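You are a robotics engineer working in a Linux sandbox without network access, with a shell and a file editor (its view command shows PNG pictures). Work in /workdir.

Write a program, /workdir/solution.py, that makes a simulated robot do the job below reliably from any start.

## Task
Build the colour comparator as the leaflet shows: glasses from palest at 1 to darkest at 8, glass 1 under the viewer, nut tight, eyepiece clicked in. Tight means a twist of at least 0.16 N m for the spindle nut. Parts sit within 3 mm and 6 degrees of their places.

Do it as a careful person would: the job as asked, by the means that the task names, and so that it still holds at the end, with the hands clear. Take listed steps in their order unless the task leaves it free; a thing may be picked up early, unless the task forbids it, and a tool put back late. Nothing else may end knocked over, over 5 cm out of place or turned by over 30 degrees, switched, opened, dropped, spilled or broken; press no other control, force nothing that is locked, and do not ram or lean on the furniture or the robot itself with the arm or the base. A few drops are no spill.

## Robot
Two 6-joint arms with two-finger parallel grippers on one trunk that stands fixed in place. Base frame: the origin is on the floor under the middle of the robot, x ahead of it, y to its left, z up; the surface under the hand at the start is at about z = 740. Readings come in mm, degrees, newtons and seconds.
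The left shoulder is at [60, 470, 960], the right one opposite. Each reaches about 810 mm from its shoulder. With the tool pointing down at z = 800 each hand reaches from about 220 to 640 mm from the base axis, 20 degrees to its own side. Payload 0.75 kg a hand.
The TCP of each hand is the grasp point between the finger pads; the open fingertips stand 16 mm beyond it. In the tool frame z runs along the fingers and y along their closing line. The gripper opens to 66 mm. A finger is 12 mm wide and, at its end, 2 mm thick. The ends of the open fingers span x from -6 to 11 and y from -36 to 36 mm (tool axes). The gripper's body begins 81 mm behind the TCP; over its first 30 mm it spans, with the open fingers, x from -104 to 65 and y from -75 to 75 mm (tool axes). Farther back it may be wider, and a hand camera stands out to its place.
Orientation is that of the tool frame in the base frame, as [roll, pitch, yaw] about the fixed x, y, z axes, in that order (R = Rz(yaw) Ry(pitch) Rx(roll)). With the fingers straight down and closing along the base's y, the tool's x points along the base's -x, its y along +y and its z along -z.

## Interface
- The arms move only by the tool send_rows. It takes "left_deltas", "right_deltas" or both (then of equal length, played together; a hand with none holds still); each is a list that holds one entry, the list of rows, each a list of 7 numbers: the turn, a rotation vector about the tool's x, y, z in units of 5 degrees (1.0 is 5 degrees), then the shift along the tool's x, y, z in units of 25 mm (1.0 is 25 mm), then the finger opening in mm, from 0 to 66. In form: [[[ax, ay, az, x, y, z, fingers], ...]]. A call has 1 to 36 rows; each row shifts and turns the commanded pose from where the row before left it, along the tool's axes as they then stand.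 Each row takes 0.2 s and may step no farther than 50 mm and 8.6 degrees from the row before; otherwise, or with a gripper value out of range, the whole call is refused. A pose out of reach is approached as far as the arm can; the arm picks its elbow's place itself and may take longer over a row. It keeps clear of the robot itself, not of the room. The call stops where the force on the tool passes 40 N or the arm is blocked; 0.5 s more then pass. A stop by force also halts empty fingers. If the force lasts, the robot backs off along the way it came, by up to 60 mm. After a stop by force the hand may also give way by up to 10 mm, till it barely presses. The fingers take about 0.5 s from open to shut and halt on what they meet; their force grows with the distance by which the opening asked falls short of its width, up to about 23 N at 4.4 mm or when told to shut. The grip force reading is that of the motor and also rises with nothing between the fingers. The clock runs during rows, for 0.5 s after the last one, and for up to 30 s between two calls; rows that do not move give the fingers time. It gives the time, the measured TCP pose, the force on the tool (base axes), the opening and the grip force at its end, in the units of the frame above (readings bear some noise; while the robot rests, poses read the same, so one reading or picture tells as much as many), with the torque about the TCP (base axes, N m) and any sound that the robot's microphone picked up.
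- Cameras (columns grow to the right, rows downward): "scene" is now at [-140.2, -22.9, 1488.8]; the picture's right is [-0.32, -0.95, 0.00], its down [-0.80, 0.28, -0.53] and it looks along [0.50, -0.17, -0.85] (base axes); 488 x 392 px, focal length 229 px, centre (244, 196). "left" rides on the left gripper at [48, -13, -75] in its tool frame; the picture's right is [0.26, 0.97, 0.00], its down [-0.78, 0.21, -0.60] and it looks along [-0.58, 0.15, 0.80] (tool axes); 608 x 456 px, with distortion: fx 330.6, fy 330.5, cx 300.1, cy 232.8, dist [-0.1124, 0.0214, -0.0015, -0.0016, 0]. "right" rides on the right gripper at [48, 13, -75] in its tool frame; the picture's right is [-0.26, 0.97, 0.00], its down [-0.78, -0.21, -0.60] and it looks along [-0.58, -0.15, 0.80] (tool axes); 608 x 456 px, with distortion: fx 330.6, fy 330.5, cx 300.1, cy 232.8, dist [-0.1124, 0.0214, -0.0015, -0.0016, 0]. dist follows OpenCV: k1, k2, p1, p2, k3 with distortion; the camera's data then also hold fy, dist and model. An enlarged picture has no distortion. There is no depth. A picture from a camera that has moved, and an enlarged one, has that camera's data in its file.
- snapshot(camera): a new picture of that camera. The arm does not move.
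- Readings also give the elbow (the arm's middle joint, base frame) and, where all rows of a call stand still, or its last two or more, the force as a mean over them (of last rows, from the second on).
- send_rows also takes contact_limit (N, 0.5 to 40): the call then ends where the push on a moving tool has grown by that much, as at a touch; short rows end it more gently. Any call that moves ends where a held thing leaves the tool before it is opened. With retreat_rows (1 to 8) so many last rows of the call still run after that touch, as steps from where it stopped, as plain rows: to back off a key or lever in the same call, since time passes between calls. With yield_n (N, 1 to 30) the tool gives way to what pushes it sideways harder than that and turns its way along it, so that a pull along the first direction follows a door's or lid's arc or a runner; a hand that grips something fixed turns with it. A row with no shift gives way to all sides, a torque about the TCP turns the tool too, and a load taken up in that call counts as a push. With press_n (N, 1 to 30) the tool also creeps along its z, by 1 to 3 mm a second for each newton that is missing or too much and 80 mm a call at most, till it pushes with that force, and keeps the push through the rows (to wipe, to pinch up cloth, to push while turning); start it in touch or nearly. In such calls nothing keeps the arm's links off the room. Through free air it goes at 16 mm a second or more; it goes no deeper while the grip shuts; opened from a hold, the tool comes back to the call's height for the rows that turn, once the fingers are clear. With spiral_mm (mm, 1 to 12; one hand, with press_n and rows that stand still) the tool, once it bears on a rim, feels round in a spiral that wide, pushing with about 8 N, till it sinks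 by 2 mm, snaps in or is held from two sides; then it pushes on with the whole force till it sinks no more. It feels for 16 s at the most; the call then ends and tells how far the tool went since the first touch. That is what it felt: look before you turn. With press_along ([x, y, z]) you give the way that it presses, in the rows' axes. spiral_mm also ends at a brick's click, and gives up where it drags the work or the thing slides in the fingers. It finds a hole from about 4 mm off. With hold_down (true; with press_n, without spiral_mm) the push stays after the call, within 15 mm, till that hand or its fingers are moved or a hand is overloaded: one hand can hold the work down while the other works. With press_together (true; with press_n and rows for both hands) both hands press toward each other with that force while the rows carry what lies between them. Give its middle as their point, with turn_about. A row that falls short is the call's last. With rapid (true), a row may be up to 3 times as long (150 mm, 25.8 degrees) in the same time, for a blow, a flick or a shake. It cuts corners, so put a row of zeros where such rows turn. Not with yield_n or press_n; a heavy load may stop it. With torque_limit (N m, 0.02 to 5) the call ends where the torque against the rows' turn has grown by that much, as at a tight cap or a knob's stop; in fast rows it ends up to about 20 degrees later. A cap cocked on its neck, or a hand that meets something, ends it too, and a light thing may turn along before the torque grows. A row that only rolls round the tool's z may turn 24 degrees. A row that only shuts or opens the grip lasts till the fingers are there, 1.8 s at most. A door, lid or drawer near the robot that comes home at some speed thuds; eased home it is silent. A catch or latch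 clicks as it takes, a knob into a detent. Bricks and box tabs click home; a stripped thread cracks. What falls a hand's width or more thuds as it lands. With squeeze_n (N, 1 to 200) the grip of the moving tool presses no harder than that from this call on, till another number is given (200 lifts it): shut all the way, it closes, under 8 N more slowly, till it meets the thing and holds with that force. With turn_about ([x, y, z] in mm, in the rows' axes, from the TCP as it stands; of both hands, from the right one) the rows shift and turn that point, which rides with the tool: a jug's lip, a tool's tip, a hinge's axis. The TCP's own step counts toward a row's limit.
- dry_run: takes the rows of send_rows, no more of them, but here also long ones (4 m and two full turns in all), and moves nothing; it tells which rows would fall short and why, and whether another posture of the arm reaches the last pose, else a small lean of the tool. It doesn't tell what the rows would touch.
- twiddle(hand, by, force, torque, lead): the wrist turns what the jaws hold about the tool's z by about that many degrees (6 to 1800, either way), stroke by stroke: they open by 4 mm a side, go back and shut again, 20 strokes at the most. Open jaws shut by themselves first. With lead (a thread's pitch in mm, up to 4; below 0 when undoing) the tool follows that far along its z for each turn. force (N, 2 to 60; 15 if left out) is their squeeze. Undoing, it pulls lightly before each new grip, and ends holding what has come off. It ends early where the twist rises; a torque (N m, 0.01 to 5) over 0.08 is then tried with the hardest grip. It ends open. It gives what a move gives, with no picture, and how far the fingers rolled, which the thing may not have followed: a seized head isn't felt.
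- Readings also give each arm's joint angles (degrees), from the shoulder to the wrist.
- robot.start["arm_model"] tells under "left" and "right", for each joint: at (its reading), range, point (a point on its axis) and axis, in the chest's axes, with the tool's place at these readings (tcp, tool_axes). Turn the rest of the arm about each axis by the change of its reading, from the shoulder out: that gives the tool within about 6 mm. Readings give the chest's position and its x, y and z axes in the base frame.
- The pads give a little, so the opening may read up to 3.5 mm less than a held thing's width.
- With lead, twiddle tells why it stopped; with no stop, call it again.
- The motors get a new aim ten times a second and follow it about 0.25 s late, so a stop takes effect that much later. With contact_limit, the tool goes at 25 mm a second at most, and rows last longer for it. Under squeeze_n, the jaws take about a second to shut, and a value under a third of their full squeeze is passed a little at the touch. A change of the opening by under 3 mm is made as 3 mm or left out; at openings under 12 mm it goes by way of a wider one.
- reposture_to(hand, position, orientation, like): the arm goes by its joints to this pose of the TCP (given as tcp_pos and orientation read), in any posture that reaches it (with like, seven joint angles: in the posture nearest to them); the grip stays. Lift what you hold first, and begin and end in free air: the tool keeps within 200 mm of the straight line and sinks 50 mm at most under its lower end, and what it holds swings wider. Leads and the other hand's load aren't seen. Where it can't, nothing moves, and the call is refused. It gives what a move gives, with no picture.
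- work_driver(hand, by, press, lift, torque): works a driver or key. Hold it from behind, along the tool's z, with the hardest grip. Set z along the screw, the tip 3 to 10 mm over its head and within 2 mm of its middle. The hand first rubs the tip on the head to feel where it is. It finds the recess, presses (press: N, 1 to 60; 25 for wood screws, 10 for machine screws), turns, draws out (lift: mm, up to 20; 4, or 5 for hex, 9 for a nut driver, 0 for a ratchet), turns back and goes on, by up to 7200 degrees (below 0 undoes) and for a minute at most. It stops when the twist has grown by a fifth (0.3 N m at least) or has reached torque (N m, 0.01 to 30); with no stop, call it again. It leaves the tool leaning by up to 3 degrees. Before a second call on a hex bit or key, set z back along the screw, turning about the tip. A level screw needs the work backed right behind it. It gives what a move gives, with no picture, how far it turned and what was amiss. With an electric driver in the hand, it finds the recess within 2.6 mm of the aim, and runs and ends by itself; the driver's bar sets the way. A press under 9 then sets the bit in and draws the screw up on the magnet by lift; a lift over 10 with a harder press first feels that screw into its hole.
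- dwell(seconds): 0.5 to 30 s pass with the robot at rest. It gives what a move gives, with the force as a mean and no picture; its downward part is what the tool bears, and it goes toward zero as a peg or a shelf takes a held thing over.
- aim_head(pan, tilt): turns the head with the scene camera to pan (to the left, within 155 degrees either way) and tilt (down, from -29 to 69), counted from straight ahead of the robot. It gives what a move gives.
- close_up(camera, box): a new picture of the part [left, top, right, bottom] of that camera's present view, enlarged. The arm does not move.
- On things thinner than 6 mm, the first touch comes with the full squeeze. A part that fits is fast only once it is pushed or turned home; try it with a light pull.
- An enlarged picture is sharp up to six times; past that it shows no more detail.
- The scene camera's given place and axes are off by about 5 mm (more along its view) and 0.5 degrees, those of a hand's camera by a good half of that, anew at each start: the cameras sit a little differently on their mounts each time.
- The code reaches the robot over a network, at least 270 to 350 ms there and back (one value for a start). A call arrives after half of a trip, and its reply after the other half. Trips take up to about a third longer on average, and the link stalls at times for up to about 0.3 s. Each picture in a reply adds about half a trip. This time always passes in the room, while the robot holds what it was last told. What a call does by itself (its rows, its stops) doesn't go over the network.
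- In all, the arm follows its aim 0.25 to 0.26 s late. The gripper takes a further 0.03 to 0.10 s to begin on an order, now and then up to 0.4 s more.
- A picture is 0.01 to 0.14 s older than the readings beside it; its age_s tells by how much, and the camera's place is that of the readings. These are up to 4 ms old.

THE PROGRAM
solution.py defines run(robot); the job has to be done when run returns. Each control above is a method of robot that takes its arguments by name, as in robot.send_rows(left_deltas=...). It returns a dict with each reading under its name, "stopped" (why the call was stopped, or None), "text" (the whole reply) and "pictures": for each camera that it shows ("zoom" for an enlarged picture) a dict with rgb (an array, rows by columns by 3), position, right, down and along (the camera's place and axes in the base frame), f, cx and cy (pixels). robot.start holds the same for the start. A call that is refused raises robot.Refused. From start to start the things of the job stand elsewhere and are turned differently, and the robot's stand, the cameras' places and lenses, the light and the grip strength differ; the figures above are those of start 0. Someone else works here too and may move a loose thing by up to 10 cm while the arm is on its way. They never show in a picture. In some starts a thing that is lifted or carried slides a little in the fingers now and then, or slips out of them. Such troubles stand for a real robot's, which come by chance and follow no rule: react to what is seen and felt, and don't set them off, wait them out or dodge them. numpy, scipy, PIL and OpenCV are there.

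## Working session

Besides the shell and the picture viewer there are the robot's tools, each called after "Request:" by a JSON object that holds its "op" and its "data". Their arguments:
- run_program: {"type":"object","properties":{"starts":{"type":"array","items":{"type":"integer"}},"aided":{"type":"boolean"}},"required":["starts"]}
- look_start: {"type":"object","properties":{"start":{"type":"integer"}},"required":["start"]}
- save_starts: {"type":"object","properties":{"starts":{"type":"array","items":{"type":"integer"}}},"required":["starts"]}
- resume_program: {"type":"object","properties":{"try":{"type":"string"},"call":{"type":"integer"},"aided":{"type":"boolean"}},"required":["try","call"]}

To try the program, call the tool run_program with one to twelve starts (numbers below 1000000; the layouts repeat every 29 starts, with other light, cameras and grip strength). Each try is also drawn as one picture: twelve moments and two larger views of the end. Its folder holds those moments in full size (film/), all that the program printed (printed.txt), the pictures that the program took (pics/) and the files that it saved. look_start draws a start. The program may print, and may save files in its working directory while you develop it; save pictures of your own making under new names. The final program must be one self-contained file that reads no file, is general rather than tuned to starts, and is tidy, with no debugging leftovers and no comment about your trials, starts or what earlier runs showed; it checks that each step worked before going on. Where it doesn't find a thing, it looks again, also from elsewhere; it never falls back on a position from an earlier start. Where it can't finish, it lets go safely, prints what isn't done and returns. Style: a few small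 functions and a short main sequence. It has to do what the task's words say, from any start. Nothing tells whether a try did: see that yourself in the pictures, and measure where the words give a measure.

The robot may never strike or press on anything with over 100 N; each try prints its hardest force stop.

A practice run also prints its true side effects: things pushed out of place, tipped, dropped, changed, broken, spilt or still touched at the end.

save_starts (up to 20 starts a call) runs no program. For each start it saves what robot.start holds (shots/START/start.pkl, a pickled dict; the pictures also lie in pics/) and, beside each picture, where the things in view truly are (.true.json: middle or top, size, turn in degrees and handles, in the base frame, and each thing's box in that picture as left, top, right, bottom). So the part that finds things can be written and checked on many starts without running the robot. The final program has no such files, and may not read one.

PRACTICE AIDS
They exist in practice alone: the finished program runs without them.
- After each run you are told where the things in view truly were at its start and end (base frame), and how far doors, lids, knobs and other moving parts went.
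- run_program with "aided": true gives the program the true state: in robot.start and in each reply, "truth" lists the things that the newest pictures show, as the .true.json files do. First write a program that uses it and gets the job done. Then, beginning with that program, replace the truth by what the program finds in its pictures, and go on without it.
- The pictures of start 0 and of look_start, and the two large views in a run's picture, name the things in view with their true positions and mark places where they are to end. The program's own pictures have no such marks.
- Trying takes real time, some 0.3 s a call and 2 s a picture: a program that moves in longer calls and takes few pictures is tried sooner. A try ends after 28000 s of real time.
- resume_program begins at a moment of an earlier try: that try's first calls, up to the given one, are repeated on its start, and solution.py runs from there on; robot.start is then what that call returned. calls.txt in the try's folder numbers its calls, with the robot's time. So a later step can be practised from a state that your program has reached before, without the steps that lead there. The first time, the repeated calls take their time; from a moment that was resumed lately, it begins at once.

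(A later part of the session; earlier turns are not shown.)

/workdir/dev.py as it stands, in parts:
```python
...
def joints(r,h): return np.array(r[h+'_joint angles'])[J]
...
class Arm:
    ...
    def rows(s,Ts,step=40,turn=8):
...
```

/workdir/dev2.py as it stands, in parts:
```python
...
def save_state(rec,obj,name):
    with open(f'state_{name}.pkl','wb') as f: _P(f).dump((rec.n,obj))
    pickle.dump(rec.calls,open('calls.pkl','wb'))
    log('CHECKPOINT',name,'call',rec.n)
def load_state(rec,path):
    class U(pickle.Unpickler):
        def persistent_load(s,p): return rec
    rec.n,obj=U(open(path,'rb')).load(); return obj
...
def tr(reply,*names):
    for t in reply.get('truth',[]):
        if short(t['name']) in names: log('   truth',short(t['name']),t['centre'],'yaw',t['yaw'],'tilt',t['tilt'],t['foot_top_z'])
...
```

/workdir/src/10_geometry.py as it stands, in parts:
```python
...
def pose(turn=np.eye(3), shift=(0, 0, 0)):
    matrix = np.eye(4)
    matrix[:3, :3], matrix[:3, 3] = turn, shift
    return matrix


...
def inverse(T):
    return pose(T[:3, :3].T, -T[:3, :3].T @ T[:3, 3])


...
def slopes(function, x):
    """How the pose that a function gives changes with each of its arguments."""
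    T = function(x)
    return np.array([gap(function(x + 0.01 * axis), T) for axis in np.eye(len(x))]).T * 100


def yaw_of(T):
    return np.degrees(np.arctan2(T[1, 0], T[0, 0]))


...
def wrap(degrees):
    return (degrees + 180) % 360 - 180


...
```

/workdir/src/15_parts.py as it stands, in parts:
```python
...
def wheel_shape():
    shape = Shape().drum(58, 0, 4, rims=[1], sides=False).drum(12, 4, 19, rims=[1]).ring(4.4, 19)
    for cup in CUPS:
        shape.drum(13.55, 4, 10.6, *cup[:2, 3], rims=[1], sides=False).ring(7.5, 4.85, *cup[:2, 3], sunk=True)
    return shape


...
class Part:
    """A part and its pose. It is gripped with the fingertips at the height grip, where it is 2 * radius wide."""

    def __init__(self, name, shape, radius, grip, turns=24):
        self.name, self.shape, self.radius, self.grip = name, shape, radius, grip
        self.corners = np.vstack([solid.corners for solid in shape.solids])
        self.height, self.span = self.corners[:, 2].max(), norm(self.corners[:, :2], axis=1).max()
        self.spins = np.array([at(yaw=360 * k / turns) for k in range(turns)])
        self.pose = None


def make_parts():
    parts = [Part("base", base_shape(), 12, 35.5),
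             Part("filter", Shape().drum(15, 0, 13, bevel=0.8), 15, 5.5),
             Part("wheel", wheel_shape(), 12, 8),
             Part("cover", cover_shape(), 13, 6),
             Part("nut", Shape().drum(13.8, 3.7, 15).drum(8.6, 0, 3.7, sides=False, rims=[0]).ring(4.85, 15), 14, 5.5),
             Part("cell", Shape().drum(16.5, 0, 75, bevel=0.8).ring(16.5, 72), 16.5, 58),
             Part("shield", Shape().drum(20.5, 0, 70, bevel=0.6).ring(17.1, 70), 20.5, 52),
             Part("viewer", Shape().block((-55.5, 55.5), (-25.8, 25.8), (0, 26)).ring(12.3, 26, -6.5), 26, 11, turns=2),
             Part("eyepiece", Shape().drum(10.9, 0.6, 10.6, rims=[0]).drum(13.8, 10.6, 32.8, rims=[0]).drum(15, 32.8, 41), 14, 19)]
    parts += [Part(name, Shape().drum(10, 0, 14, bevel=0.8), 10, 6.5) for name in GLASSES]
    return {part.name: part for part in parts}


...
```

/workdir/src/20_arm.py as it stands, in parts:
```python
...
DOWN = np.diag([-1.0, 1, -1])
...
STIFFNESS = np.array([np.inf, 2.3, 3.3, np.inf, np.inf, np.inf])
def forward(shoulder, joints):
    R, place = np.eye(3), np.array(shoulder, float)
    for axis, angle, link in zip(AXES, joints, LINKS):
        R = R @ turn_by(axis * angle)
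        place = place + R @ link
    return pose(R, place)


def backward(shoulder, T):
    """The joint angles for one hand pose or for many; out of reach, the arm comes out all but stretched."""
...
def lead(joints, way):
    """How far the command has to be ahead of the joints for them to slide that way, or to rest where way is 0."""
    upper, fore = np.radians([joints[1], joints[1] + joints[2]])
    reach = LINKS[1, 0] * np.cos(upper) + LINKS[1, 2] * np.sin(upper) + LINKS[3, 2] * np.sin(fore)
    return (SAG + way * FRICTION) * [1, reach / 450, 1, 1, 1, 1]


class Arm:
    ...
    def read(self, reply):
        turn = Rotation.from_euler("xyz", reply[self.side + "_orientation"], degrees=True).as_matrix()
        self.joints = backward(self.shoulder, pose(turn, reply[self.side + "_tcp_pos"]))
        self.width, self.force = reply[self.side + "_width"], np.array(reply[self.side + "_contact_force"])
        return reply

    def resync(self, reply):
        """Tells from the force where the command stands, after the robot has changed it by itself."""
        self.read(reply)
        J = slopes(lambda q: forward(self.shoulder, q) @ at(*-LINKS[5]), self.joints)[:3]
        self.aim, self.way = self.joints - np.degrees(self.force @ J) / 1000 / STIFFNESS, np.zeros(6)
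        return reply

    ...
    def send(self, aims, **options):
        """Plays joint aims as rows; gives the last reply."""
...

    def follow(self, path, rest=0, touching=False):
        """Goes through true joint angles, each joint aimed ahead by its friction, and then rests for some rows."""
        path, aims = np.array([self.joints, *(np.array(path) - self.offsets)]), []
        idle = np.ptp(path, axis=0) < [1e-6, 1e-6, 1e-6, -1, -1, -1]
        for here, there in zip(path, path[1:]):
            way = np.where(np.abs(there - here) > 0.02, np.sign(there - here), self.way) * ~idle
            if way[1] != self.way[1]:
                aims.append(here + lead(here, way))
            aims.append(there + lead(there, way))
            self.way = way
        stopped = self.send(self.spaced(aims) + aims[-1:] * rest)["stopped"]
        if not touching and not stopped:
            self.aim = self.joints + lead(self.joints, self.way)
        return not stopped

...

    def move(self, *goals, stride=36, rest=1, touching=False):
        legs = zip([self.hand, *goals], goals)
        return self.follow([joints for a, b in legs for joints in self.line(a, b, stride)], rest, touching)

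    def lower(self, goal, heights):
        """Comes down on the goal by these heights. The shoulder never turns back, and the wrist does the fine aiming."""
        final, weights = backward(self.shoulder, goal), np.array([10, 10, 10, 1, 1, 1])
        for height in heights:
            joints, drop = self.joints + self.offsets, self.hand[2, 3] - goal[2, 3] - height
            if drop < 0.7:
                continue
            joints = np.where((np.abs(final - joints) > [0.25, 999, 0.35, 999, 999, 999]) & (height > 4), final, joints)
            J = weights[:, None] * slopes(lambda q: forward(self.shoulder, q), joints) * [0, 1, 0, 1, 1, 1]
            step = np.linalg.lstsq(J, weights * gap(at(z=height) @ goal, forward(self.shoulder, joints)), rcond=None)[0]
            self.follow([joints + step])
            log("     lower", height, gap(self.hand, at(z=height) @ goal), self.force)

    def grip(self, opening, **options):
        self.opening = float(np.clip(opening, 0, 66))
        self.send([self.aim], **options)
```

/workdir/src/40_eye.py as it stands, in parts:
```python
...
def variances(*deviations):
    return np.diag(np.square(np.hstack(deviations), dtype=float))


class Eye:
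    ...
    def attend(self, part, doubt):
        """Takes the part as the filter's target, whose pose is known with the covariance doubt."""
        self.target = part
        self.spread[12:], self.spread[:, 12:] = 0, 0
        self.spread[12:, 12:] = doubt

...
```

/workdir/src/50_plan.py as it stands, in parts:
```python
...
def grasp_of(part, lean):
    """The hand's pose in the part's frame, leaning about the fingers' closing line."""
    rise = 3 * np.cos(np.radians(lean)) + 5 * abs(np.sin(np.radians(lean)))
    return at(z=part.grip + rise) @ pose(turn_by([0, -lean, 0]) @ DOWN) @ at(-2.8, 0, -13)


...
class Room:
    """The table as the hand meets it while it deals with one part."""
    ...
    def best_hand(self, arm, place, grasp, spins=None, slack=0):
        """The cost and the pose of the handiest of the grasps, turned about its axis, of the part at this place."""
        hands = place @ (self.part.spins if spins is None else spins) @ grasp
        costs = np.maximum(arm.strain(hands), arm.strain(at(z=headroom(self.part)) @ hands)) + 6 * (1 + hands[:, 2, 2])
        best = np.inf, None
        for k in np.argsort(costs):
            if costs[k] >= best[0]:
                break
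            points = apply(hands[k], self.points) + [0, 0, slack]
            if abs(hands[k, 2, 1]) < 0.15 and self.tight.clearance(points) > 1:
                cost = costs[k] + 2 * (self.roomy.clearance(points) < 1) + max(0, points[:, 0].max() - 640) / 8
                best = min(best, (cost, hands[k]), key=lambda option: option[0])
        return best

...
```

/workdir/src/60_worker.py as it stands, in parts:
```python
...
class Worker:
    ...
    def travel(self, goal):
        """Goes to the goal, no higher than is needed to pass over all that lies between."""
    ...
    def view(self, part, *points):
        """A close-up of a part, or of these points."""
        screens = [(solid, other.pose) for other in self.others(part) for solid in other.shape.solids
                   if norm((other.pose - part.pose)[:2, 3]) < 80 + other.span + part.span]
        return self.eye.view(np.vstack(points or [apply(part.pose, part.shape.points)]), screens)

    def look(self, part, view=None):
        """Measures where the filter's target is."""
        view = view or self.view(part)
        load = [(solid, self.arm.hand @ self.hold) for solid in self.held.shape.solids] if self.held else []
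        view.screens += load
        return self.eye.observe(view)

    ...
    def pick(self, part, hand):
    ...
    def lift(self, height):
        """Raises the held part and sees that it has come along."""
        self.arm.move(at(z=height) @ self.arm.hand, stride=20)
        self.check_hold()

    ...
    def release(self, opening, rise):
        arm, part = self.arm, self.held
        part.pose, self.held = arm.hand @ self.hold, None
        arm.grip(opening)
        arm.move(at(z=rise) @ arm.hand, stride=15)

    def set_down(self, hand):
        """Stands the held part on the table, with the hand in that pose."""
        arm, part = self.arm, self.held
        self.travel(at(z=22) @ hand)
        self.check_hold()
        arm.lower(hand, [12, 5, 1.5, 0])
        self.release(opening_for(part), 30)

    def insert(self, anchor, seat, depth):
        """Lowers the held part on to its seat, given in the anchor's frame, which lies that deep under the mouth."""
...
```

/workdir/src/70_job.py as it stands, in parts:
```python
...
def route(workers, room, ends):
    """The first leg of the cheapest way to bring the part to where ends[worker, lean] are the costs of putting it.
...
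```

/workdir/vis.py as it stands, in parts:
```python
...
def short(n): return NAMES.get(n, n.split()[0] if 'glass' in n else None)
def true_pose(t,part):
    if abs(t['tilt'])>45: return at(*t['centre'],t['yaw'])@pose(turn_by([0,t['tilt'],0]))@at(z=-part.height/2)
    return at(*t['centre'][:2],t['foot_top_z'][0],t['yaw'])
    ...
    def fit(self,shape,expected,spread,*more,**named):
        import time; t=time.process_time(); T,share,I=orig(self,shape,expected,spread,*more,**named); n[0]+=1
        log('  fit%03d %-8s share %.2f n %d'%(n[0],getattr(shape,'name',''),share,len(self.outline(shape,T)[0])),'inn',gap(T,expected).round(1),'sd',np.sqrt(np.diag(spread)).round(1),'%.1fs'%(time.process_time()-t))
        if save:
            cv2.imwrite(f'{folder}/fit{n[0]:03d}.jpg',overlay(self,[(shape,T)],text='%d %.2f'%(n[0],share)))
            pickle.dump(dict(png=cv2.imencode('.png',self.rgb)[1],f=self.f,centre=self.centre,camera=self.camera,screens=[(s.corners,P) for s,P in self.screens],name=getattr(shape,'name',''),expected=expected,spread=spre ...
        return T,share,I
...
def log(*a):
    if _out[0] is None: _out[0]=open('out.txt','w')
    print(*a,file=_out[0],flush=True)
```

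```bash
cd /workdir
python - <<'EOF'
p='src/20_arm.py'; s=open(p).read()
s=s.replace('''    def follow(self, path, rest=0, touching=False):
        """Goes through true joint angles, each joint aimed ahead by its friction, and then rests for some rows."""''','''    def follow(self, path, rest=0, gain=1.0):
        """Goes through true joint angles, each joint aimed ahead by its friction, and then rests for some rows.

        Of what the joints miss at the end, the share gain is made up for in later moves."""''')
s=s.replace('''        if not touching and not stopped:
            self.aim = self.joints + lead(self.joints, self.way)
''','''        if not stopped:
            self.aim = self.aim + gain * (self.joints + lead(self.joints, self.way) - self.aim)
''')
s=s.replace("rest=1, touching=False):","rest=1, gain=1.0):").replace("rest, touching)","rest, gain)")
s=s.replace("self.follow([joints + step])\n","self.follow([joints + step], gain=0.5)\n")
s=s.replace('''    def grip(self''','''    def roll(self, degrees):
        self.follow([self.joints + self.offsets + [0, 0, 0, 0, 0, degrees]], rest=1)

    def press(self, newtons):
        """Bears straight down with about that force, and lets up again; gives what was heard meanwhile."""
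        J = slopes(lambda q: forward(self.shoulder, q), self.joints + self.offsets)
        load = lead(self.joints, np.array([0, 1, 1, 0, 0, 0])) - np.degrees(newtons * J[2]) / 1000 / STIFFNESS
        reply = self.send(list(np.linspace(self.aim, self.joints + load, 6)[1:]))
        log("     pressed", newtons, self.hand[:3, 3], self.force, reply.get("sound"))
        self.way = np.zeros(6)
        self.send(list(np.linspace(self.aim, self.joints + lead(self.joints, self.way), 4)[1:]))
        return reply

    def grip(self''')
open(p,'w').write(s)
p='src/50_plan.py'; s=open(p).read()
s=s.replace('''            if abs(hands[k, 2, 1]) < 0.15 and self.tight''','''            off_body = points[:, 0].min() > 165 and norm(points[:, :2] - arm.shoulder[:2], axis=1).min() > 140
            if abs(hands[k, 2, 1]) < 0.15 and off_body and self.tight''')
s=s.replace('''@ DOWN) @ at(-2.8, 0, -13)''','''@ DOWN) @ at(-part.aside, 0, -13)''')
open(p,'w').write(s)
p='src/15_parts.py'; s=open(p).read()
s=s.replace("grip, turns=24):\n        self.name, self.shape, self.radius, self.grip = name, shape, radius, grip","grip, turns=24, aside=2.8):\n        self.name, self.shape, self.radius, self.grip, self.aside = name, shape, radius, grip, aside")
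s=s.replace("wheel_shape(), 12, 8)","wheel_shape(), 12, 8, aside=0)").replace("14, 5.5),\n             Part(\"cell\"","14, 5.5, aside=0),\n             Part(\"cell\"")
open(p,'w').write(s)
EOF
grep -n "aside" src/15_parts.py; python - <<'EOF'
import pickle
C=pickle.load(open('runs/022_start0/calls.pkl','rb')); print([c['reply'] for c in C if c['name']=='send_rows'][5].keys())
EOF
cat > devmount.py <<'EOF'
from dev2 import *
def setup(robot,path):
    W=load_state(robot,path); Ws=list(W.values()); parts=Ws[0].parts
    fresh=make_parts()
    for n in parts: fresh[n].pose=parts[n].pose; parts[n]=fresh[n]
    return W,Ws,parts
def park(Ws,but=None):
    for o in Ws:
        P=pose(DOWN,[330,o.arm.shoulder[1],1000])
        if o is not but and norm((o.arm.hand-P)[:3,3])>50: o.travel(P)
def fetch(robot,Ws,name,anchor,seat,leans):
    parts=Ws[0].parts; p=parts[name]
    while True:
        room=Room(parts,p); spins=None if name!='viewer' else np.eye(4)[None]
        ends={(w,l):room.best_hand(w.arm,anchor.pose@seat,grasp_of(p,l),slack=5)[0] for w in Ws for l in leans}
        w,hand,stage=route(Ws,room,{k:c for k,c in ends.items() if c<np.inf})
        park(Ws,w); grasp=inverse(p.pose)@hand
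        try: w.pick(p,hand)
        except Trouble as e:
            log('TROUBLE',e); park(Ws)
            for t in robot.snapshot(camera='scene')['truth']:
                n=short(t['name'])
                if n and n!='base' and t['foot_top_z'][0]<742: parts[n].pose=true_pose(t,parts[n])
            continue
        log('  width',w.arm.width,'err',gap(w.arm.hand,p.pose@grasp)); w.lift(25); log('  hold',gap(w.hold,inverse(grasp)))
        if stage is None: break
        w.set_down(stage); tr(robot.last,name); log('  believed',p.pose[:3,3])
    c,hand=room.best_hand(w.arm,anchor.pose@seat,inverse(w.hold),spins,slack=5)
    log('  put cost',c,backward(w.arm.shoulder,hand).round())
    return w,inverse(anchor.pose)@hand@w.hold
def seen(w,p,anchor,seat):
    S=inverse(anchor.pose)@p.pose; S=seat@at(yaw=yaw_of(inverse(seat)@S)); p.pose=anchor.pose@S
    v=w.view(p); T,sh,_=v.fit(p.shape,p.pose,variances(1.5,1.5,1.5,2,2,3)); log('  seen',sh,gap(T,p.pose))
EOF
cat > solution.py <<'EOF'
import sys; sys.path.insert(0,'/workdir')
from devmount import *
@dev
def run(robot):
    W,Ws,parts=setup(robot,'/workdir/runs/022_start0/state_wheel.pkl'); base,wheel=parts['base'],parts['wheel']
    w=W['right']; a=w.arm; park(Ws,w)
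    turn=wrap(yaw_of(base.pose)-yaw_of(wheel.pose)); log('turn',turn)
    c,hand=Room(parts,wheel).best_hand(a,wheel.pose,grasp_of(wheel,0)); log(backward(a.shoulder,hand))
    w.pick(wheel,hand); turn=wrap(yaw_of(base.pose)-yaw_of(wheel.pose)); a.roll(-turn); w.release(34,30); tr(robot.last,'wheel')
    w.eye.attend(wheel,variances(1,1,1,.5,.5,3)); w.look(wheel); log('wheel yaw',yaw_of(wheel.pose),yaw_of(base.pose)); tr(robot.last,'wheel')
    save_state(robot,W,'turned')
    p=parts['cover']; seat=at(-40,0,63)
    w,S=fetch(robot,Ws,'cover',base,seat,(0,12,-12,-24,24)); w.insert(base,S,25); tr(robot.last,'cover','wheel'); w.release(34,35); tr(robot.last,'cover','wheel'); seen(w,p,base,seat)
    save_state(robot,W,'cover')
    p=parts['nut']; seat=at(-40,0,84)
    w,S=fetch(robot,Ws,'nut',base,seat,(0,)); w.insert(base,S,4); tr(robot.last,'nut','cover','wheel'); a=w.arm
    save_state(robot,W,'nut')
    for k in range(3):
        r=robot.twiddle(hand=a.side,by=720,force=15,torque=0.3,lead=1.25); log(r['text'][:900]); a.resync(r); log(gap(a.hand@w.hold,base.pose@S)); tr(r,'nut','cover','wheel')
        robot.snapshot(camera=a.side); tr(robot.last,'nut','cover','wheel')
    a.opening=40; w.release(40,35); robot.snapshot(camera=a.side); tr(robot.last,'nut','cover','wheel')
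    save_state(robot,W,'tight')
EOF
```

```text
32:    def __init__(self, name, shape, radius, grip, turns=24, aside=2.8):
33:        self.name, self.shape, self.radius, self.grip, self.aside = name, shape, radius, grip, aside
43:             Part("wheel", wheel_shape(), 12, 8, aside=0),
45:             Part("nut", Shape().drum(13.8, 3.7, 15).drum(8.6, 0, 3.7, sides=False, rims=[0]).ring(4.85, 15), 14, 5.5, aside=0),
dict_keys(['stopped', 'text', 'clock', 'left_tcp_pos', 'left_orientation', 'left_contact_force', 'left_moment', 'left_width', 'left_finger_force', 'left_joint angles', 'left_elbow', 'right_tcp_pos', 'right_orientation', 'right_contact_force', 'right_moment', 'right_width', 'right_finger_force', 'right_joint angles', 'right_elbow', "right joints allow a turn about the tool's z of", 'chest position', 'chest axes', 'head pan, tilt', 'truth'])
```

Request:
{"op": "resume_program", "data": {"try": "runs/022_start0", "call": 94, "aided": true}}

```text
start 0: the program ran to its end; ended at 373 s after 77 calls; force stops 0; side effects: none; picture: runs/026_start0/film.png
truly, at the start (base frame, mm): comparator base middle [475.0, -150.0, 792.0], turned -91.0 degrees; daylight filter middle [561.0, -309.0, 746.0], turned -147.0 degrees; colour wheel middle [576.0, 189.0, 750.0], turned -11.0 degrees; white glass standard middle [420.0, 84.0, 747.0], turned -101.0 degrees; cream glass standard middle [395.0, 131.0, 747.0], turned 144.0 degrees; yellow glass standard middle [347.0, 207.0, 747.0], turned 98.0 degrees; gold glass standard middle [548.0, 89.0, 747.0], turned -7.0 degrees; orange glass standard middle [311.0, 265.0, 747.0], turned -155.0 degrees; red glass standard middle [423.0, 31.0, 747.0], turned 32.0 degrees; brown glass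 standard middle [340.0, -21.0, 747.0], turned -164.0 degrees; black glass standard middle [413.0, 264.0, 747.0], turned -106.0 degrees; wheel cover middle [515.0, -495.0, 748.0], turned 86.0 degrees; sample cell middle [319.0, -115.0, 777.0], turned 134.0 degrees; light shield middle [533.0, -390.0, 775.0], turned 163.0 degrees; prism viewer middle [358.0, -400.0, 753.0], turned 91.0 degrees; spindle nut middle [350.0, -236.0, 748.0], turned -151.0 degrees
truly, at the end (base frame, mm): comparator base middle [475.0, -150.0, 792.0], turned -91.0 degrees; colour wheel middle [476.0, -111.0, 795.0], turned -92.0 degrees; white glass standard middle [420.0, 84.0, 747.0], turned -101.0 degrees; yellow glass standard middle [347.0, 207.0, 747.0], turned 98.0 degrees; orange glass standard middle [311.0, 265.0, 747.0], turned -155.0 degrees; red glass standard middle [423.0, 31.0, 747.0], turned 32.0 degrees; brown glass standard middle [340.0, -21.0, 747.0], turned -164.0 degrees; black glass standard middle [413.0, 264.0, 747.0], turned -106.0 degrees; wheel cover middle [475.0, -110.0, 812.0], turned 106.0 degrees; sample cell middle [319.0, -115.0, 777.0], turned 134.0 degrees; light shield middle [533.0, -390.0, 775.0], turned 163.0 degrees; prism viewer middle [358.0, -400.0, 753.0], turned 91.0 degrees; spindle nut middle [475.0, -110.0, 834.0], turned 52.0 degrees; eyepiece middle [398.0, -523.0, 754.0], turned -110.0 degrees; colour comparator leaflet middle [814.0, -110.0, 873.0], turned -87.0 degrees
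```

```bash
cd /workdir && cat runs/026_start0/out.txt | cut -c1-260
```

```text
turn 15.148526328971798
[41.3  49.67 59.86 -0.32 70.42 57.13]
  fit001 wheel    share 0.96 n 464 inn [ 1.7 -2.5  0.   0.4  0.5  0.6] sd [4.4 4.4 1.3 0.5 0.5 3. ] 0.2s
     lower 29.0 [-1.24  0.29 -1.24  0.47 -0.53  0.06] [16.5 13.2 -2.4]
     lower 19.0 [-1.18 -0.19  0.2   0.21 -0.42  0.02] [-8.5 -7.   3.1]
     lower 8 [-0.07  0.67  1.04  0.22 -0.41 -0.02] [-4.1 -4.7  3.4]
     lower 3 [ 0.49  0.71  0.98  0.2  -0.49  0.02] [-1.2 -1.8  3.7]
     lower 0.3 [ 1.38 -0.06 -0.29  0.07 -0.54  0.15] [-7.4 -6.4  1.6]
   truth wheel [475.0, -111.0, 795.0] yaw -92.0 tilt 0 [785.0, 804.0]
  fit002 wheel    share 0.96 n 446 inn [ 0.1  0.3 -1.1  0.3  0.3 -0.2] sd [1.9 1.9 1.3 0.6 0.6 3. ] 0.3s
wheel yaw -90.94436452832862 -90.57225083383338
   truth wheel [475.0, -111.0, 795.0] yaw -92.0 tilt 0 [785.0, 804.0]
CHECKPOINT turned call 109
  route cover right 0 cost 0.0 + 0.0 None
  fit003 cover    share 0.92 n 177 inn [ 1.4  1.  -2.3 -0.1  0.3  0. ] sd [4.4 4.1 1.3 0.4 0.5 3. ] 0.1s
     lower 27.4 [ 0.65  0.09  1.15  0.45 -0.24 -0.33] [-0.3 -0.5  4.4]
     lower 17.4 [ 0.62  0.15  0.6   0.63 -0.23  0.23] [ 1.5 -1.   4.4]
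     lower 8 [-2.03  0.9  -1.07  0.    0.71  0.23] [-4.9  0.1  4.5]
     lower 3 [ 0.76 -0.04  0.37 -0.3  -0.04 -0.03] [-0.4  0.4  4.4]
     lower 0.3 [-0.11 -0.23 -1.31 -0.37  0.26 -0.01] [-3.6  0.3  4.2]
  width 24.4 err [-0.1  -0.3  -1.19 -0.45  0.2   0.1 ]
  fit004 cover    share 0.94 n 132 inn [ 0.8 -0.5 -0.4 -0.1 -0.  -0. ] sd [0.9 1.  1.  1.2 1.1 1.5] 0.2s
  hold [-0.69  0.31 -0.79 -0.44  0.14  0.11]
  put cost 0.0002216217088759631 [41. 49. 58. -0. 73. 72.]
  fit005 cover    share 0.93 n 134 inn [ 0. -0. -0. -0.  0.  0.] sd [1.1 0.7 1.  0.9 1.3 1.5] 0.3s
  fit006 base     share 0.97 n 40 inn [ 2.5 -1.1  1.4 -0.  -0.   0.9] sd [3.4 3.4 1.7 0.5 0.5 3. ] 0.3s
     lower 12 [ 0.1  -0.28 -2.02  0.16 -0.45  0.16] [17.2 16.1 -2.8]
     lower 8 [ 0.67 -0.38  1.09  0.33 -0.56  0.17] [-3.2 -1.9  2.5]
     lower 5 [ 0.61  0.4   2.53  0.75 -0.48 -0.02] [2.2 1.6 4.5]
     lower 2.5 [ 0.89  0.51  1.05  0.67 -0.42  0.01] [-0.4 -0.3  3.7]
     lower 0.5 [-0.87 -0.55 -2.53  0.11  0.33 -0.06] [-14.  -10.9  -0.6]
     lower 2 [ 0.2  -0.27 -0.04 -0.08  0.39 -0.01] [-6.  -4.9  2.6]
     lower 0 [ 0.31 -0.37  0.76 -0.16  0.45 -0.  ] [-12.  -10.4   3.1]
     lower -1.5 [ 0.69  0.46  2.19 -0.06  0.25  0.1 ] [-2.4 -3.1  7.3]
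   truth wheel [476.0, -111.0, 795.0] yaw -92.0 tilt 0 [784.0, 805.0]
   truth cover [475.0, -109.0, 812.0] yaw 106.0 tilt 1 [803.0, 821.0]
   truth wheel [476.0, -111.0, 795.0] yaw -92.0 tilt 0 [785.0, 804.0]
   truth cover [475.0, -110.0, 812.0] yaw 106.0 tilt 0 [804.0, 820.0]
  fit007 cover    share 0.91 n 179 inn [ 0.3 -0.1  0.2  0.4  0.1  0. ] sd [1.5 1.5 1.5 2.  2.  3. ] 0.4s
  seen 0.9106145251396648 [ 0.3  -0.09  0.25  0.37  0.14  0.  ]
CHECKPOINT cover call 138
  route nut right 0 cost 0.0 + 0.0 None
  fit008 nut      share 0.89 n 93 inn [ 0.6 -0.1 -1.2  0.3  0.2 -0. ] sd [4.8 4.5 2.1 0.9 0.9 3.1] 0.0s
     lower 27.5 [-0.48  0.36  0.34  0.09 -0.28  0.22] [-4.  -2.3  4.9]
     lower 17.5 [-0.83 -0.95 -0.25 -0.46 -0.03 -0.21] [-6.9 -5.5  4.9]
     lower 8 [ 0.36  0.59 -0.82 -0.2  -0.15  0.25] [-5.2 -3.   4.3]
     lower 3 [-0.17  0.26  0.22 -0.37 -0.06 -0.12] [-6.3 -4.   5.3]
     lower 0.3 [ 0.2   0.4   0.75 -0.36 -0.05 -0.11] [-6.  -3.7  5. ]
  width 26.5 err [ 0.6   0.01  0.55 -0.37 -0.05 -0.11]
  fit009 nut      share 0.92 n 76 inn [ 0.3  0.2  0.1  0.2 -0.   0. ] sd [1.2 0.5 1.  0.7 1.5 1.5] 0.1s
  hold [ 0.23  0.13  0.48 -0.52 -0.08 -0.15]
  put cost 0.00032461533288475784 [ 41.  46.  58.  -0.  75. -64.]
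  fit010 nut      share 0.88 n 76 inn [ 0.  -0.   0.  -0.2  0.  -0. ] sd [0.5 1.2 1.  1.5 0.7 1.5] 0.1s
  fit011 base     share 1.00 n 36 inn [ 1.2  0.6  1.2  0.1 -0.1 -0. ] sd [3.8 3.7 2.5 0.5 0.6 3. ] 0.3s
     lower 12 [ 0.84  0.59  1.29  0.47 -0.61  0.02] [15.4 12.8 -0.7]
     lower 8 [ 0.03  0.76  1.15  0.3  -0.23  0.04] [-0.7 -0.5  3. ]
     lower 5 [-0.67 -0.54  0.31 -0.08 -0.3   0.07] [2.1 1.4 3.8]
     lower 2.5 [ 0.19  0.2   0.45  0.06 -0.48  0.09] [-0.7 -0.7  3. ]
     lower 0.5 [-0.6   0.5  -1.45 -0.29 -0.23  0.2 ] [-8.8 -6.6  1.5]
     lower -2 [-0.68  0.43  0.11 -0.53 -0.39 -0.2 ] [-16.4 -14.3   1.3]
     lower 0 [-0.68  0.43  2.01 -0.53 -0.39 -0.19] [-6.5 -6.1  7.5]
     lower -1.5 [-0.66  0.46  3.46 -0.71 -0.53 -0.1 ] [-17.  -14.5   5.6]
   truth wheel [476.0, -111.0, 795.0] yaw -92.0 tilt 0 [785.0, 804.0]
   truth cover [475.0, -110.0, 812.0] yaw 106.0 tilt 0 [804.0, 820.0]
   truth nut [475.0, -110.0, 835.0] yaw -59.0 tilt 0 [828.0, 843.0]
CHECKPOINT nut call 162
   [163] twiddle STOPPED: the arm has no room for the strokes
clock: 307.1
left_tcp_pos: [334.9, 465.5, 1005.5]
left_orientation: [-176.4, 1.9, -177.0]
left_contact_force: [1.4, 0.4, -0.9]
left_moment: [0.0, -0.03, 0.0]
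left_width: 30.1
left_finger_force: 0.1
left_joint angles: [-1.7, -16.1, 0.0, 117.6, 3.7, 76.6, 0.4]
left_elbow: [34.1, 469.0, 1264.9]
right_tcp_pos: [473.7, -113.8, 845.0]
right_orientation: [-176.5, 2.0, 43.5]
right_contact_force: [6.5, 5.6, 1.9]
right_moment: [-0.25, 0.07, 0.03]
right_width: 27.4
right_finger_force: 13.4
right_joint angles: [39.5, 47.8, 0.0, 56.3, 3.5, 78.1, 175.3]
right_elbow: [261.8, -303.0, 1117.2]
chest position: [-0.1, 0.1, 959.9]
chest axes: [[1.0, 0.0, 0.0], [0.0, 1.0, 0.0], [0.0, 0.0, 1.0]]
head pan, tilt: [-18.9, 58.2]
fingers rolled: 224.0
strokes: 5
stopped: the arm has no room for the strokes
[ -1.35  -1.76  -3.74  -0.52   1.27 125.47]
   truth wheel [476.0, -111.0, 795.0] yaw -92.0 tilt 0 [785.0, 804.0]
   truth cover [475.0, -110.0, 812.0] yaw 106.0 tilt 0 [804.0, 820.0]
   truth nut [475.0, -110.0, 834.0] yaw 76.0 tilt 0 [827.0, 842.0]
   truth wheel [476.0, -111.0, 795.0] yaw -92.0 tilt 0 [785.0, 804.0]
   truth cover [475.0, -110.0, 812.0] yaw 106.0 tilt 0 [804.0, 820.0]
   truth nut [475.0, -110.0, 834.0] yaw 76.0 tilt 0 [827.0, 842.0]
   [165] twiddle STOPPED: the arm has no room for the strokes
clock: 333.6
left_tcp_pos: [334.9, 465.6, 1005.7]
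left_orientation: [-176.4, 1.9, -177.0]
left_contact_force: [-0.1, -0.2, -0.3]
left_moment: [0.04, 0.03, 0.06]
left_width: 30.1
left_finger_force: 0.0
left_joint angles: [-1.7, -16.1, 0.0, 117.6, 3.7, 76.6, 0.4]
left_elbow: [34.1, 469.0, 1264.9]
right_tcp_pos: [474.5, -112.8, 846.1]
right_orientation: [-176.1, 1.5, 43.2]
right_contact_force: [-5.4, -0.9, 0.4]
right_moment: [0.18, -0.13, 0.01]
right_width: 27.4
right_finger_force: 13.3
right_joint angles: [39.4, 47.7, 0.0, 56.3, 3.9, 77.8, 175.3]
right_elbow: [263.1, -303.9, 1118.1]
chest position: [-0.1, 0.1, 959.9]
chest axes: [[1.0, 0.0, 0.0], [0.0, 1.0, 0.0], [0.0, 0.0, 1.0]]
head pan, tilt: [-18.9, 58.2]
fingers rolled: 3.0
strokes: 3
stopped: the arm has no room for the strokes
[ -0.6   -0.52  -2.7   -0.23   0.53 125.18]
   truth wheel [476.0, -111.0, 795.0] yaw -92.0 tilt 0 [785.0, 804.0]
   truth cover [475.0, -110.0, 812.0] yaw 106.0 tilt 0 [804.0, 820.0]
   truth nut [475.0, -110.0, 834.0] yaw 75.0 tilt 0 [827.0, 842.0]
   truth wheel [476.0, -111.0, 795.0] yaw -92.0 tilt 0 [785.0, 804.0]
   truth cover [475.0, -110.0, 812.0] yaw 106.0 tilt 0 [804.0, 820.0]
   truth nut [475.0, -110.0, 834.0] yaw 75.0 tilt 0 [827.0, 842.0]
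   [167] twiddle STOPPED: the arm has no room for the strokes
clock: 369.2
left_tcp_pos: [334.9, 465.6, 1005.8]
left_orientation: [-176.4, 2.0, -177.0]
left_contact_force: [0.1, 0.5, -0.2]
left_moment: [0.0, 0.01, 0.01]
left_width: 30.1
left_finger_force: 0.0
left_joint angles: [-1.7, -16.2, 0.0, 117.6, 3.7, 76.6, 0.4]
left_elbow: [34.1, 469.0, 1264.9]
right_tcp_pos: [474.5, -113.5, 846.9]
right_orientation: [-175.7, 0.1, 62.6]
right_contact_force: [-3.4, -2.7, -0.3]
right_moment: [0.07, -0.17, 0.02]
right_width: 26.7
right_finger_force: 13.6
right_joint angles: [39.3, 47.5, 0.0, 56.4, 4.0, 77.8, 155.7]
right_elbow: [261.9, -303.8, 1119.0]
chest position: [-0.1, 0.1, 959.9]
chest axes: [[1.0, 0.0, 0.0], [0.0, 1.0, 0.0], [0.0, 0.0, 1.0]]
head pan, tilt: [-18.9, 58.2]
fingers rolled: 22.0
strokes: 3
stopped: the arm has no room for the strokes
[ -0.69  -1.15  -1.93  -0.05   0.3  144.62]
   truth wheel [476.0, -111.0, 795.0] yaw -92.0 tilt 0 [785.0, 804.0]
   truth cover [475.0, -110.0, 812.0] yaw 106.0 tilt 0 [804.0, 820.0]
   truth nut [475.0, -110.0, 834.0] yaw 52.0 tilt 0 [827.0, 842.0]
   truth wheel [476.0, -111.0, 795.0] yaw -92.0 tilt 0 [785.0, 804.0]
   truth cover [475.0, -110.0, 812.0] yaw 106.0 tilt 0 [804.0, 820.0]
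   truth nut [475.0, -110.0, 834.0] yaw 52.0 tilt 0 [827.0, 842.0]
   truth wheel [476.0, -111.0, 795.0] yaw -92.0 tilt 0 [785.0, 804.0]
   truth cover [475.0, -110.0, 812.0] yaw 106.0 tilt 0 [804.0, 820.0]
   truth nut [475.0, -110.0, 834.0] yaw 52.0 tilt 0 [827.0, 842.0]
CHECKPOINT tight call 171
```

```bash
cd /workdir
cat > solution.py <<'EOF'
import sys; sys.path.insert(0,'/workdir')
from devmount import *
@dev
def run(robot):
    W,Ws,parts=setup(robot,'/workdir/runs/026_start0/state_nut.pkl'); base,wheel=parts['base'],parts['wheel']
    w=W['right']; a=w.arm; p=w.held=parts['nut']
    def roll(to,**o):
        aims=np.linspace(a.aim,np.r_[a.aim[:5],to],2+int(abs(to-a.aim[5])/8))[1:]
        r=a.send(list(aims),**o); log('  roll',to,r['stopped'],r.get('sound'),a.joints[5].round(1),'F',a.force,'M',r['right_moment'],gap(a.hand@w.hold,base.pose@at(-40,0,88))[:3],a.width); tr(r,'nut','wheel','cover'); return r
    roll(-140)
    for k in range(10):
        r=roll(140,torque_limit=0.2)
        if r['stopped']: break
        a.grip(36); roll(-140)
        a.lower(base.pose@at(-40,0,88-1.5*(k+1),yaw_of(inverse(base.pose)@a.hand@w.hold))@inverse(w.hold),[0])
        a.grip(0,squeeze_n=15)
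    log(r['text'])
    for k in range(4):
        r=robot.dwell(seconds=0.5); log(r['right_moment']); roll(a.aim[5]+2)
    w.release(40,35); robot.snapshot(camera=a.side); tr(robot.last,'nut','cover','wheel')
    save_state(robot,W,'tight')
EOF
```

```text
(no output)
```

Request:
{"op": "resume_program", "data": {"try": "runs/026_start0", "call": 162, "aided": true}}

```text
start 0: the program ran to its end; ended at 438 s after 41 calls; force stops 0; side effects: none; picture: runs/027_start0/film.png
truly, at the start (base frame, mm): comparator base middle [475.0, -150.0, 792.0], turned -91.0 degrees; daylight filter middle [561.0, -309.0, 746.0], turned -147.0 degrees; colour wheel middle [576.0, 189.0, 750.0], turned -11.0 degrees; white glass standard middle [420.0, 84.0, 747.0], turned -101.0 degrees; cream glass standard middle [395.0, 131.0, 747.0], turned 144.0 degrees; yellow glass standard middle [347.0, 207.0, 747.0], turned 98.0 degrees; gold glass standard middle [548.0, 89.0, 747.0], turned -7.0 degrees; orange glass standard middle [311.0, 265.0, 747.0], turned -155.0 degrees; red glass standard middle [423.0, 31.0, 747.0], turned 32.0 degrees; brown glass standard middle [340.0, -21.0, 747.0], turned -164.0 degrees; black glass standard middle [413.0, 264.0, 747.0], turned -106.0 degrees; wheel cover middle [515.0, -495.0, 748.0], turned 86.0 degrees; sample cell middle [319.0, -115.0, 777.0], turned 134.0 degrees; light shield middle [533.0, -390.0, 775.0], turned 163.0 degrees; prism viewer middle [358.0, -400.0, 753.0], turned 91.0 degrees; spindle nut middle [350.0, -236.0, 748.0], turned -151.0 degrees
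truly, at the end (base frame, mm): comparator base middle [470.0, -157.0, 792.0], turned -89.0 degrees; colour wheel middle [470.0, -117.0, 795.0], turned -90.0 degrees; yellow glass standard middle [347.0, 207.0, 747.0], turned 98.0 degrees; orange glass standard middle [311.0, 265.0, 747.0], turned -155.0 degrees; brown glass standard middle [340.0, -21.0, 747.0], turned -164.0 degrees; black glass standard middle [413.0, 264.0, 747.0], turned -106.0 degrees; wheel cover middle [469.0, -116.0, 812.0], turned 108.0 degrees; sample cell middle [319.0, -115.0, 777.0], turned 134.0 degrees; light shield middle [533.0, -390.0, 775.0], turned 163.0 degrees; prism viewer middle [358.0, -400.0, 753.0], turned 91.0 degrees; spindle nut middle [470.0, -117.0, 828.0], turned -17.0 degrees; eyepiece middle [398.0, -523.0, 754.0], turned -110.0 degrees; colour comparator leaflet middle [814.0, -110.0, 873.0], turned -87.0 degrees
```

```bash
cd /workdir && cat runs/027_start0/out.txt | cut -c1-200
```

```text
  roll -140 None None -139.5 F [9.5 5.5 7.5] M [-0.12, 0.27, -0.03] [ 3.83 -0.49 -6.4 ] 26.7
   truth wheel [476.0, -111.0, 795.0] yaw -92.0 tilt 0 [785.0, 804.0]
   truth cover [475.0, -110.0, 812.0] yaw 106.0 tilt 0 [804.0, 820.0]
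   truth nut [475.0, -110.0, 835.0] yaw -56.0 tilt 0 [828.0, 843.0]
  roll 140 None None 139.4 F [5.9 7.2 6.3] M [-0.2, 0.23, 0.09] [ 0.5   3.65 -8.71] 26.2
   truth wheel [476.0, -111.0, 795.0] yaw -92.0 tilt 0 [785.0, 804.0]
   truth cover [475.0, -110.0, 812.0] yaw 105.0 tilt 0 [804.0, 820.0]
   truth nut [475.0, -110.0, 834.0] yaw 28.0 tilt 0 [827.0, 842.0]
  roll -140 None None -139.5 F [-13.1 -11.3  -0.5] M [0.21, -0.18, -0.05] [  0.45  -0.16 -10.31] 36.3
   truth wheel [476.0, -111.0, 795.0] yaw -92.0 tilt 0 [785.0, 804.0]
   truth cover [475.0, -110.0, 812.0] yaw 105.0 tilt 0 [804.0, 820.0]
   truth nut [475.0, -110.0, 834.0] yaw 28.0 tilt 0 [827.0, 842.0]
  roll 140 None None 139.6 F [6.4 5.3 3.7] M [-0.07, 0.33, 0.04] [ -0.01  -0.29 -12.22] 26.7
   truth wheel [476.0, -111.0, 795.0] yaw -92.0 tilt 0 [785.0, 804.0]
   truth cover [475.0, -110.0, 812.0] yaw 105.0 tilt 0 [804.0, 820.0]
   truth nut [475.0, -110.0, 833.0] yaw 103.0 tilt 0 [826.0, 841.0]
  roll -140 None None -139.9 F [-2.6 -2.1  0.1] M [-0.07, -0.03, -0.01] [  0.7   -0.41 -12.46] 36.6
   truth wheel [476.0, -111.0, 795.0] yaw -92.0 tilt 0 [785.0, 804.0]
   truth cover [475.0, -110.0, 812.0] yaw 105.0 tilt 0 [804.0, 820.0]
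   truth nut [475.0, -110.0, 833.0] yaw 103.0 tilt 0 [826.0, 841.0]
  roll 140 None None 139.3 F [-10.8  -8.9  -0.5] M [0.15, -0.09, 0.04] [  0.21   0.26 -13.4 ] 26.7
   truth wheel [476.0, -111.0, 795.0] yaw -92.0 tilt 0 [785.0, 804.0]
   truth cover [475.0, -110.0, 812.0] yaw 105.0 tilt 0 [804.0, 820.0]
   truth nut [475.0, -110.0, 832.0] yaw -168.0 tilt 0 [825.0, 840.0]
  roll -140 None None -139.8 F [-2.1 -1.7 -0.7] M [-0.04, -0.07, -0.01] [  0.42  -0.74 -13.8 ] 36.6
   truth wheel [476.0, -111.0, 795.0] yaw -92.0 tilt 0 [785.0, 804.0]
   truth cover [475.0, -110.0, 812.0] yaw 105.0 tilt 0 [804.0, 820.0]
   truth nut [475.0, -110.0, 832.0] yaw -169.0 tilt 0 [825.0, 840.0]
  roll 140 None None 139.7 F [-1.5 -1.7 -0.2] M [0.06, 0.21, 0.04] [  0.29  -0.   -14.21] 26.7
   truth wheel [476.0, -111.0, 795.0] yaw -92.0 tilt 0 [785.0, 804.0]
   truth cover [475.0, -110.0, 812.0] yaw 105.0 tilt 0 [804.0, 820.0]
   truth nut [475.0, -110.0, 831.0] yaw -79.0 tilt 0 [824.0, 839.0]
  roll -140 None None -139.5 F [-6.9 -6.3 -2.3] M [0.25, -0.21, -0.05] [  0.23  -1.   -14.87] 36.6
   truth wheel [476.0, -111.0, 795.0] yaw -92.0 tilt 0 [785.0, 804.0]
   truth cover [475.0, -110.0, 812.0] yaw 105.0 tilt 0 [804.0, 820.0]
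   truth nut [475.0, -110.0, 831.0] yaw -79.0 tilt 0 [824.0, 839.0]
  roll 140 None None 139.6 F [-6.  -4.4  0.8] M [0.3, -0.12, 0.02] [ -0.16  -0.62 -15.23] 26.9
   truth wheel [476.0, -111.0, 795.0] yaw -92.0 tilt 0 [785.0, 804.0]
   truth cover [475.0, -110.0, 812.0] yaw 105.0 tilt 0 [804.0, 820.0]
   truth nut [475.0, -110.0, 830.0] yaw 5.0 tilt 0 [823.0, 838.0]
  roll -140 None None -139.4 F [-10.7  -8.9  -1.4] M [0.21, -0.16, -0.07] [  1.27  -0.84 -14.06] 35.9
   truth wheel [476.0, -111.0, 795.0] yaw -92.0 tilt 0 [785.0, 804.0]
   truth cover [475.0, -110.0, 812.0] yaw 105.0 tilt 0 [804.0, 820.0]
   truth nut [475.0, -110.0, 830.0] yaw 5.0 tilt 0 [823.0, 838.0]
  roll 140 None None 139.5 F [-0.8 -0.6  0.6] M [0.05, 0.24, 0.11] [  0.07   0.43 -14.61] 27.1
   truth wheel [476.0, -111.0, 795.0] yaw -92.0 tilt 0 [785.0, 804.0]
   truth cover [475.0, -110.0, 812.0] yaw 105.0 tilt 0 [804.0, 820.0]
   truth nut [475.0, -110.0, 829.0] yaw 88.0 tilt 0 [822.0, 837.0]
  roll -140 None None -139.6 F [-7.8 -6.3 -1.8] M [0.22, -0.17, -0.08] [  0.97  -0.64 -13.77] 36.1
   truth wheel [476.0, -111.0, 795.0] yaw -92.0 tilt 0 [785.0, 804.0]
   truth cover [475.0, -110.0, 812.0] yaw 105.0 tilt 0 [804.0, 820.0]
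   truth nut [475.0, -110.0, 829.0] yaw 88.0 tilt 0 [822.0, 837.0]
  roll 140 None None 139.5 F [-6.3 -4.8  0.3] M [0.25, -0.04, 0.05] [  0.28  -0.18 -14.32] 27.1
   truth wheel [476.0, -111.0, 795.0] yaw -92.0 tilt 0 [785.0, 804.0]
   truth cover [475.0, -110.0, 812.0] yaw 105.0 tilt 0 [804.0, 820.0]
   truth nut [475.0, -110.0, 828.0] yaw 168.0 tilt 0 [821.0, 836.0]
  roll -140 None None -139.6 F [-0.7 -0.5 -1.2] M [0.19, -0.08, -0.02] [  0.45  -0.01 -14.58] 36.1
   truth wheel [476.0, -111.0, 795.0] yaw -92.0 tilt 0 [785.0, 804.0]
   truth cover [475.0, -110.0, 812.0] yaw 105.0 tilt 0 [804.0, 820.0]
   truth nut [475.0, -110.0, 828.0] yaw 168.0 tilt 0 [821.0, 836.0]
   [192] send_rows STOPPED: stopped in row 36 (right hand): the held thing left the tool; the commanded pose is now the measured one
  roll 140 stopped in row 36 (right hand): the held thing left the tool; the commanded pose is now the measured one None 139.9 F [7.4 6.8 1.1] M [-0.14, 0.27, 0.01] [ -5.43  13.14 -12.68] 0.0
   truth wheel [470.0, -117.0, 795.0] yaw -90.0 tilt 0 [785.0, 804.0]
   truth cover [469.0, -116.0, 812.0] yaw 108.0 tilt 0 [804.0, 820.0]
   truth nut [470.0, -117.0, 828.0] yaw -17.0 tilt 0 [820.0, 835.0]
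clock: 424.4
left_tcp_pos: [334.9, 465.6, 1006.0]
left_orientation: [-176.4, 2.0, -177.1]
left_contact_force: [0.6, -0.1, 0.9]
left_moment: [0.01, 0.02, -0.04]
left_width: 30.1
left_finger_force: 0.1
left_joint angles: [-1.7, -16.2, 0.0, 117.6, 3.7, 76.6, 0.4]
left_elbow: [34.1, 468.8, 1265.1]
right_tcp_pos: [469.4, -99.6, 839.8]
right_orientation: [-177.4, -1.4, 80.4]
right_contact_force: [7.4, 6.8, 1.1]
right_moment: [-0.14, 0.27, 0.01]
right_width: 0.0
right_finger_force: 18.1
right_joint angles: [41.1, 48.3, 0.0, 56.3, 3.0, 75.9, 139.8]
right_elbow: [258.9, -297.0, 1115.2]
right joints allow a turn about the tool's z of: [30.0, -310.0]
chest position: [-0.1, 0.1, 959.9]
chest axes: [[1.0, 0.0, 0.0], [0.0, 1.0, 0.0], [0.0, 0.0, 1.0]]
head pan, tilt: [-18.9, 58.2]
stopped in row 36 (right hand): the held thing left the tool; the commanded pose is now the measured one
[-0.13, 0.25, 0.01]
   [194] send_rows STOPPED: stopped in row 1 (right hand): the held thing left the tool; the commanded pose is now the measured one
  roll 141.90395229918613 stopped in row 1 (right hand): the held thing left the tool; the commanded pose is now the measured one None 141.1 F [9.3 6.9 0.8] M [-0.16, 0.29, -0.01] [ -5.32  13.36 -12.7
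   truth wheel [470.0, -117.0, 795.0] yaw -90.0 tilt 0 [785.0, 804.0]
   truth cover [469.0, -116.0, 812.0] yaw 108.0 tilt 0 [804.0, 820.0]
   truth nut [470.0, -117.0, 828.0] yaw -17.0 tilt 0 [820.0, 835.0]
[-0.12, 0.29, -0.03]
  roll 143.10329787625267 None None 142.2 F [-7.4 -5.8 -2.4] M [0.11, -0.3, 0.07] [ -5.74  13.23 -12.79] 0.0
   truth wheel [470.0, -117.0, 795.0] yaw -90.0 tilt 0 [785.0, 804.0]
   truth cover [469.0, -116.0, 812.0] yaw 108.0 tilt 0 [804.0, 820.0]
   truth nut [470.0, -117.0, 828.0] yaw -17.0 tilt 0 [820.0, 835.0]
[0.18, -0.27, 0.03]
  roll 145.10329787625267 None None 144.4 F [-6.8 -5.4 -2.7] M [0.24, -0.34, 0.04] [ -5.62  13.46 -12.89] 0.0
   truth wheel [470.0, -117.0, 795.0] yaw -90.0 tilt 0 [785.0, 804.0]
   truth cover [469.0, -116.0, 812.0] yaw 108.0 tilt 0 [804.0, 820.0]
   truth nut [470.0, -117.0, 828.0] yaw -17.0 tilt 0 [820.0, 835.0]
[0.12, -0.34, 0.05]
  roll 147.10329787625267 None None 146.3 F [6.8 5.4 1.4] M [-0.12, 0.28, 0.05] [ -5.6   13.89 -12.58] 0.0
   truth wheel [470.0, -117.0, 795.0] yaw -90.0 tilt 0 [785.0, 804.0]
   truth cover [469.0, -116.0, 812.0] yaw 108.0 tilt 0 [804.0, 820.0]
   truth nut [470.0, -117.0, 828.0] yaw -17.0 tilt 0 [820.0, 835.0]
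   truth wheel [470.0, -117.0, 795.0] yaw -90.0 tilt 0 [785.0, 804.0]
   truth cover [469.0, -116.0, 812.0] yaw 108.0 tilt 0 [804.0, 820.0]
   truth nut [470.0, -117.0, 828.0] yaw -17.0 tilt 0 [820.0, 835.0]
CHECKPOINT tight call 203
```

```bash
cd /workdir && python - <<'EOF'
import pickle
C=pickle.load(open('runs/027_start0/calls.pkl','rb'))
for c in C[-16:-10]: print(c['n'],c['name'],{k:(v if 'deltas' not in k else len(v[0])) for k,v in c['args'].items()},c['reply'].get('right_finger_force'))
print([t for t in C[-1]['reply']['truth'] if 'nut' in t['name']])
EOF
cat > solution.py <<'EOF'
import sys; sys.path.insert(0,'/workdir')
from devmount import *
@dev
def run(robot):
    W,Ws,parts=setup(robot,'/workdir/runs/026_start0/state_nut.pkl'); base,wheel=parts['base'],parts['wheel']
    w=W['right']; a=w.arm; p=w.held=parts['nut']; robot.n=191; a.resync(robot.start); a.opening=0
    def roll(to,**o):
        aims=np.linspace(a.aim,np.r_[a.aim[:5],to],2+int(abs(to-a.aim[5])/8))[1:]
        r=a.send(list(aims),**o); log('  roll %.1f'%to,r['stopped'],r.get('sound'),a.joints[5].round(1),'F',a.force,'M',r['right_moment'],gap(a.hand@w.hold,base.pose@at(-40,0,88))[:3],a.width,r['right_finger_force'],[(short(t['name']),t['yaw']) for t in r['truth'] if short(t['name']) in ('nut','wheel','cover')]); return r
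    r=roll(140,torque_limit=0.08); log(r['text'][-300:])
    for k in range(6): roll(a.aim[5]+1.5)
    roll(a.joints[5]); a.grip(0,squeeze_n=200)
    for k in range(12): r=roll(a.aim[5]+1.5)
    log(r['text'][-300:])
    roll(a.joints[5])
    w.release(40,35); robot.snapshot(camera=a.side); tr(robot.last,'nut','cover','wheel')
    save_state(robot,W,'tight')
EOF
```

```text
188 send_rows {'right_deltas': 36, 'torque_limit': 0.2} 12.7
189 send_rows {'right_deltas': 1} 0.1
190 send_rows {'right_deltas': 36} 0.1
191 send_rows {'right_deltas': 1, 'squeeze_n': 15} 13.3
192 send_rows {'right_deltas': 36, 'torque_limit': 0.2} 18.1
193 dwell {'seconds': 0.5} 17.4
[{'name': 'spindle nut', 'centre': [470.0, -117.0, 828.0], 'size': [28.0, 28.0, 15.0], 'yaw': -17.0, 'tilt': 0, 'foot_top_z': [820.0, 835.0]}]
```

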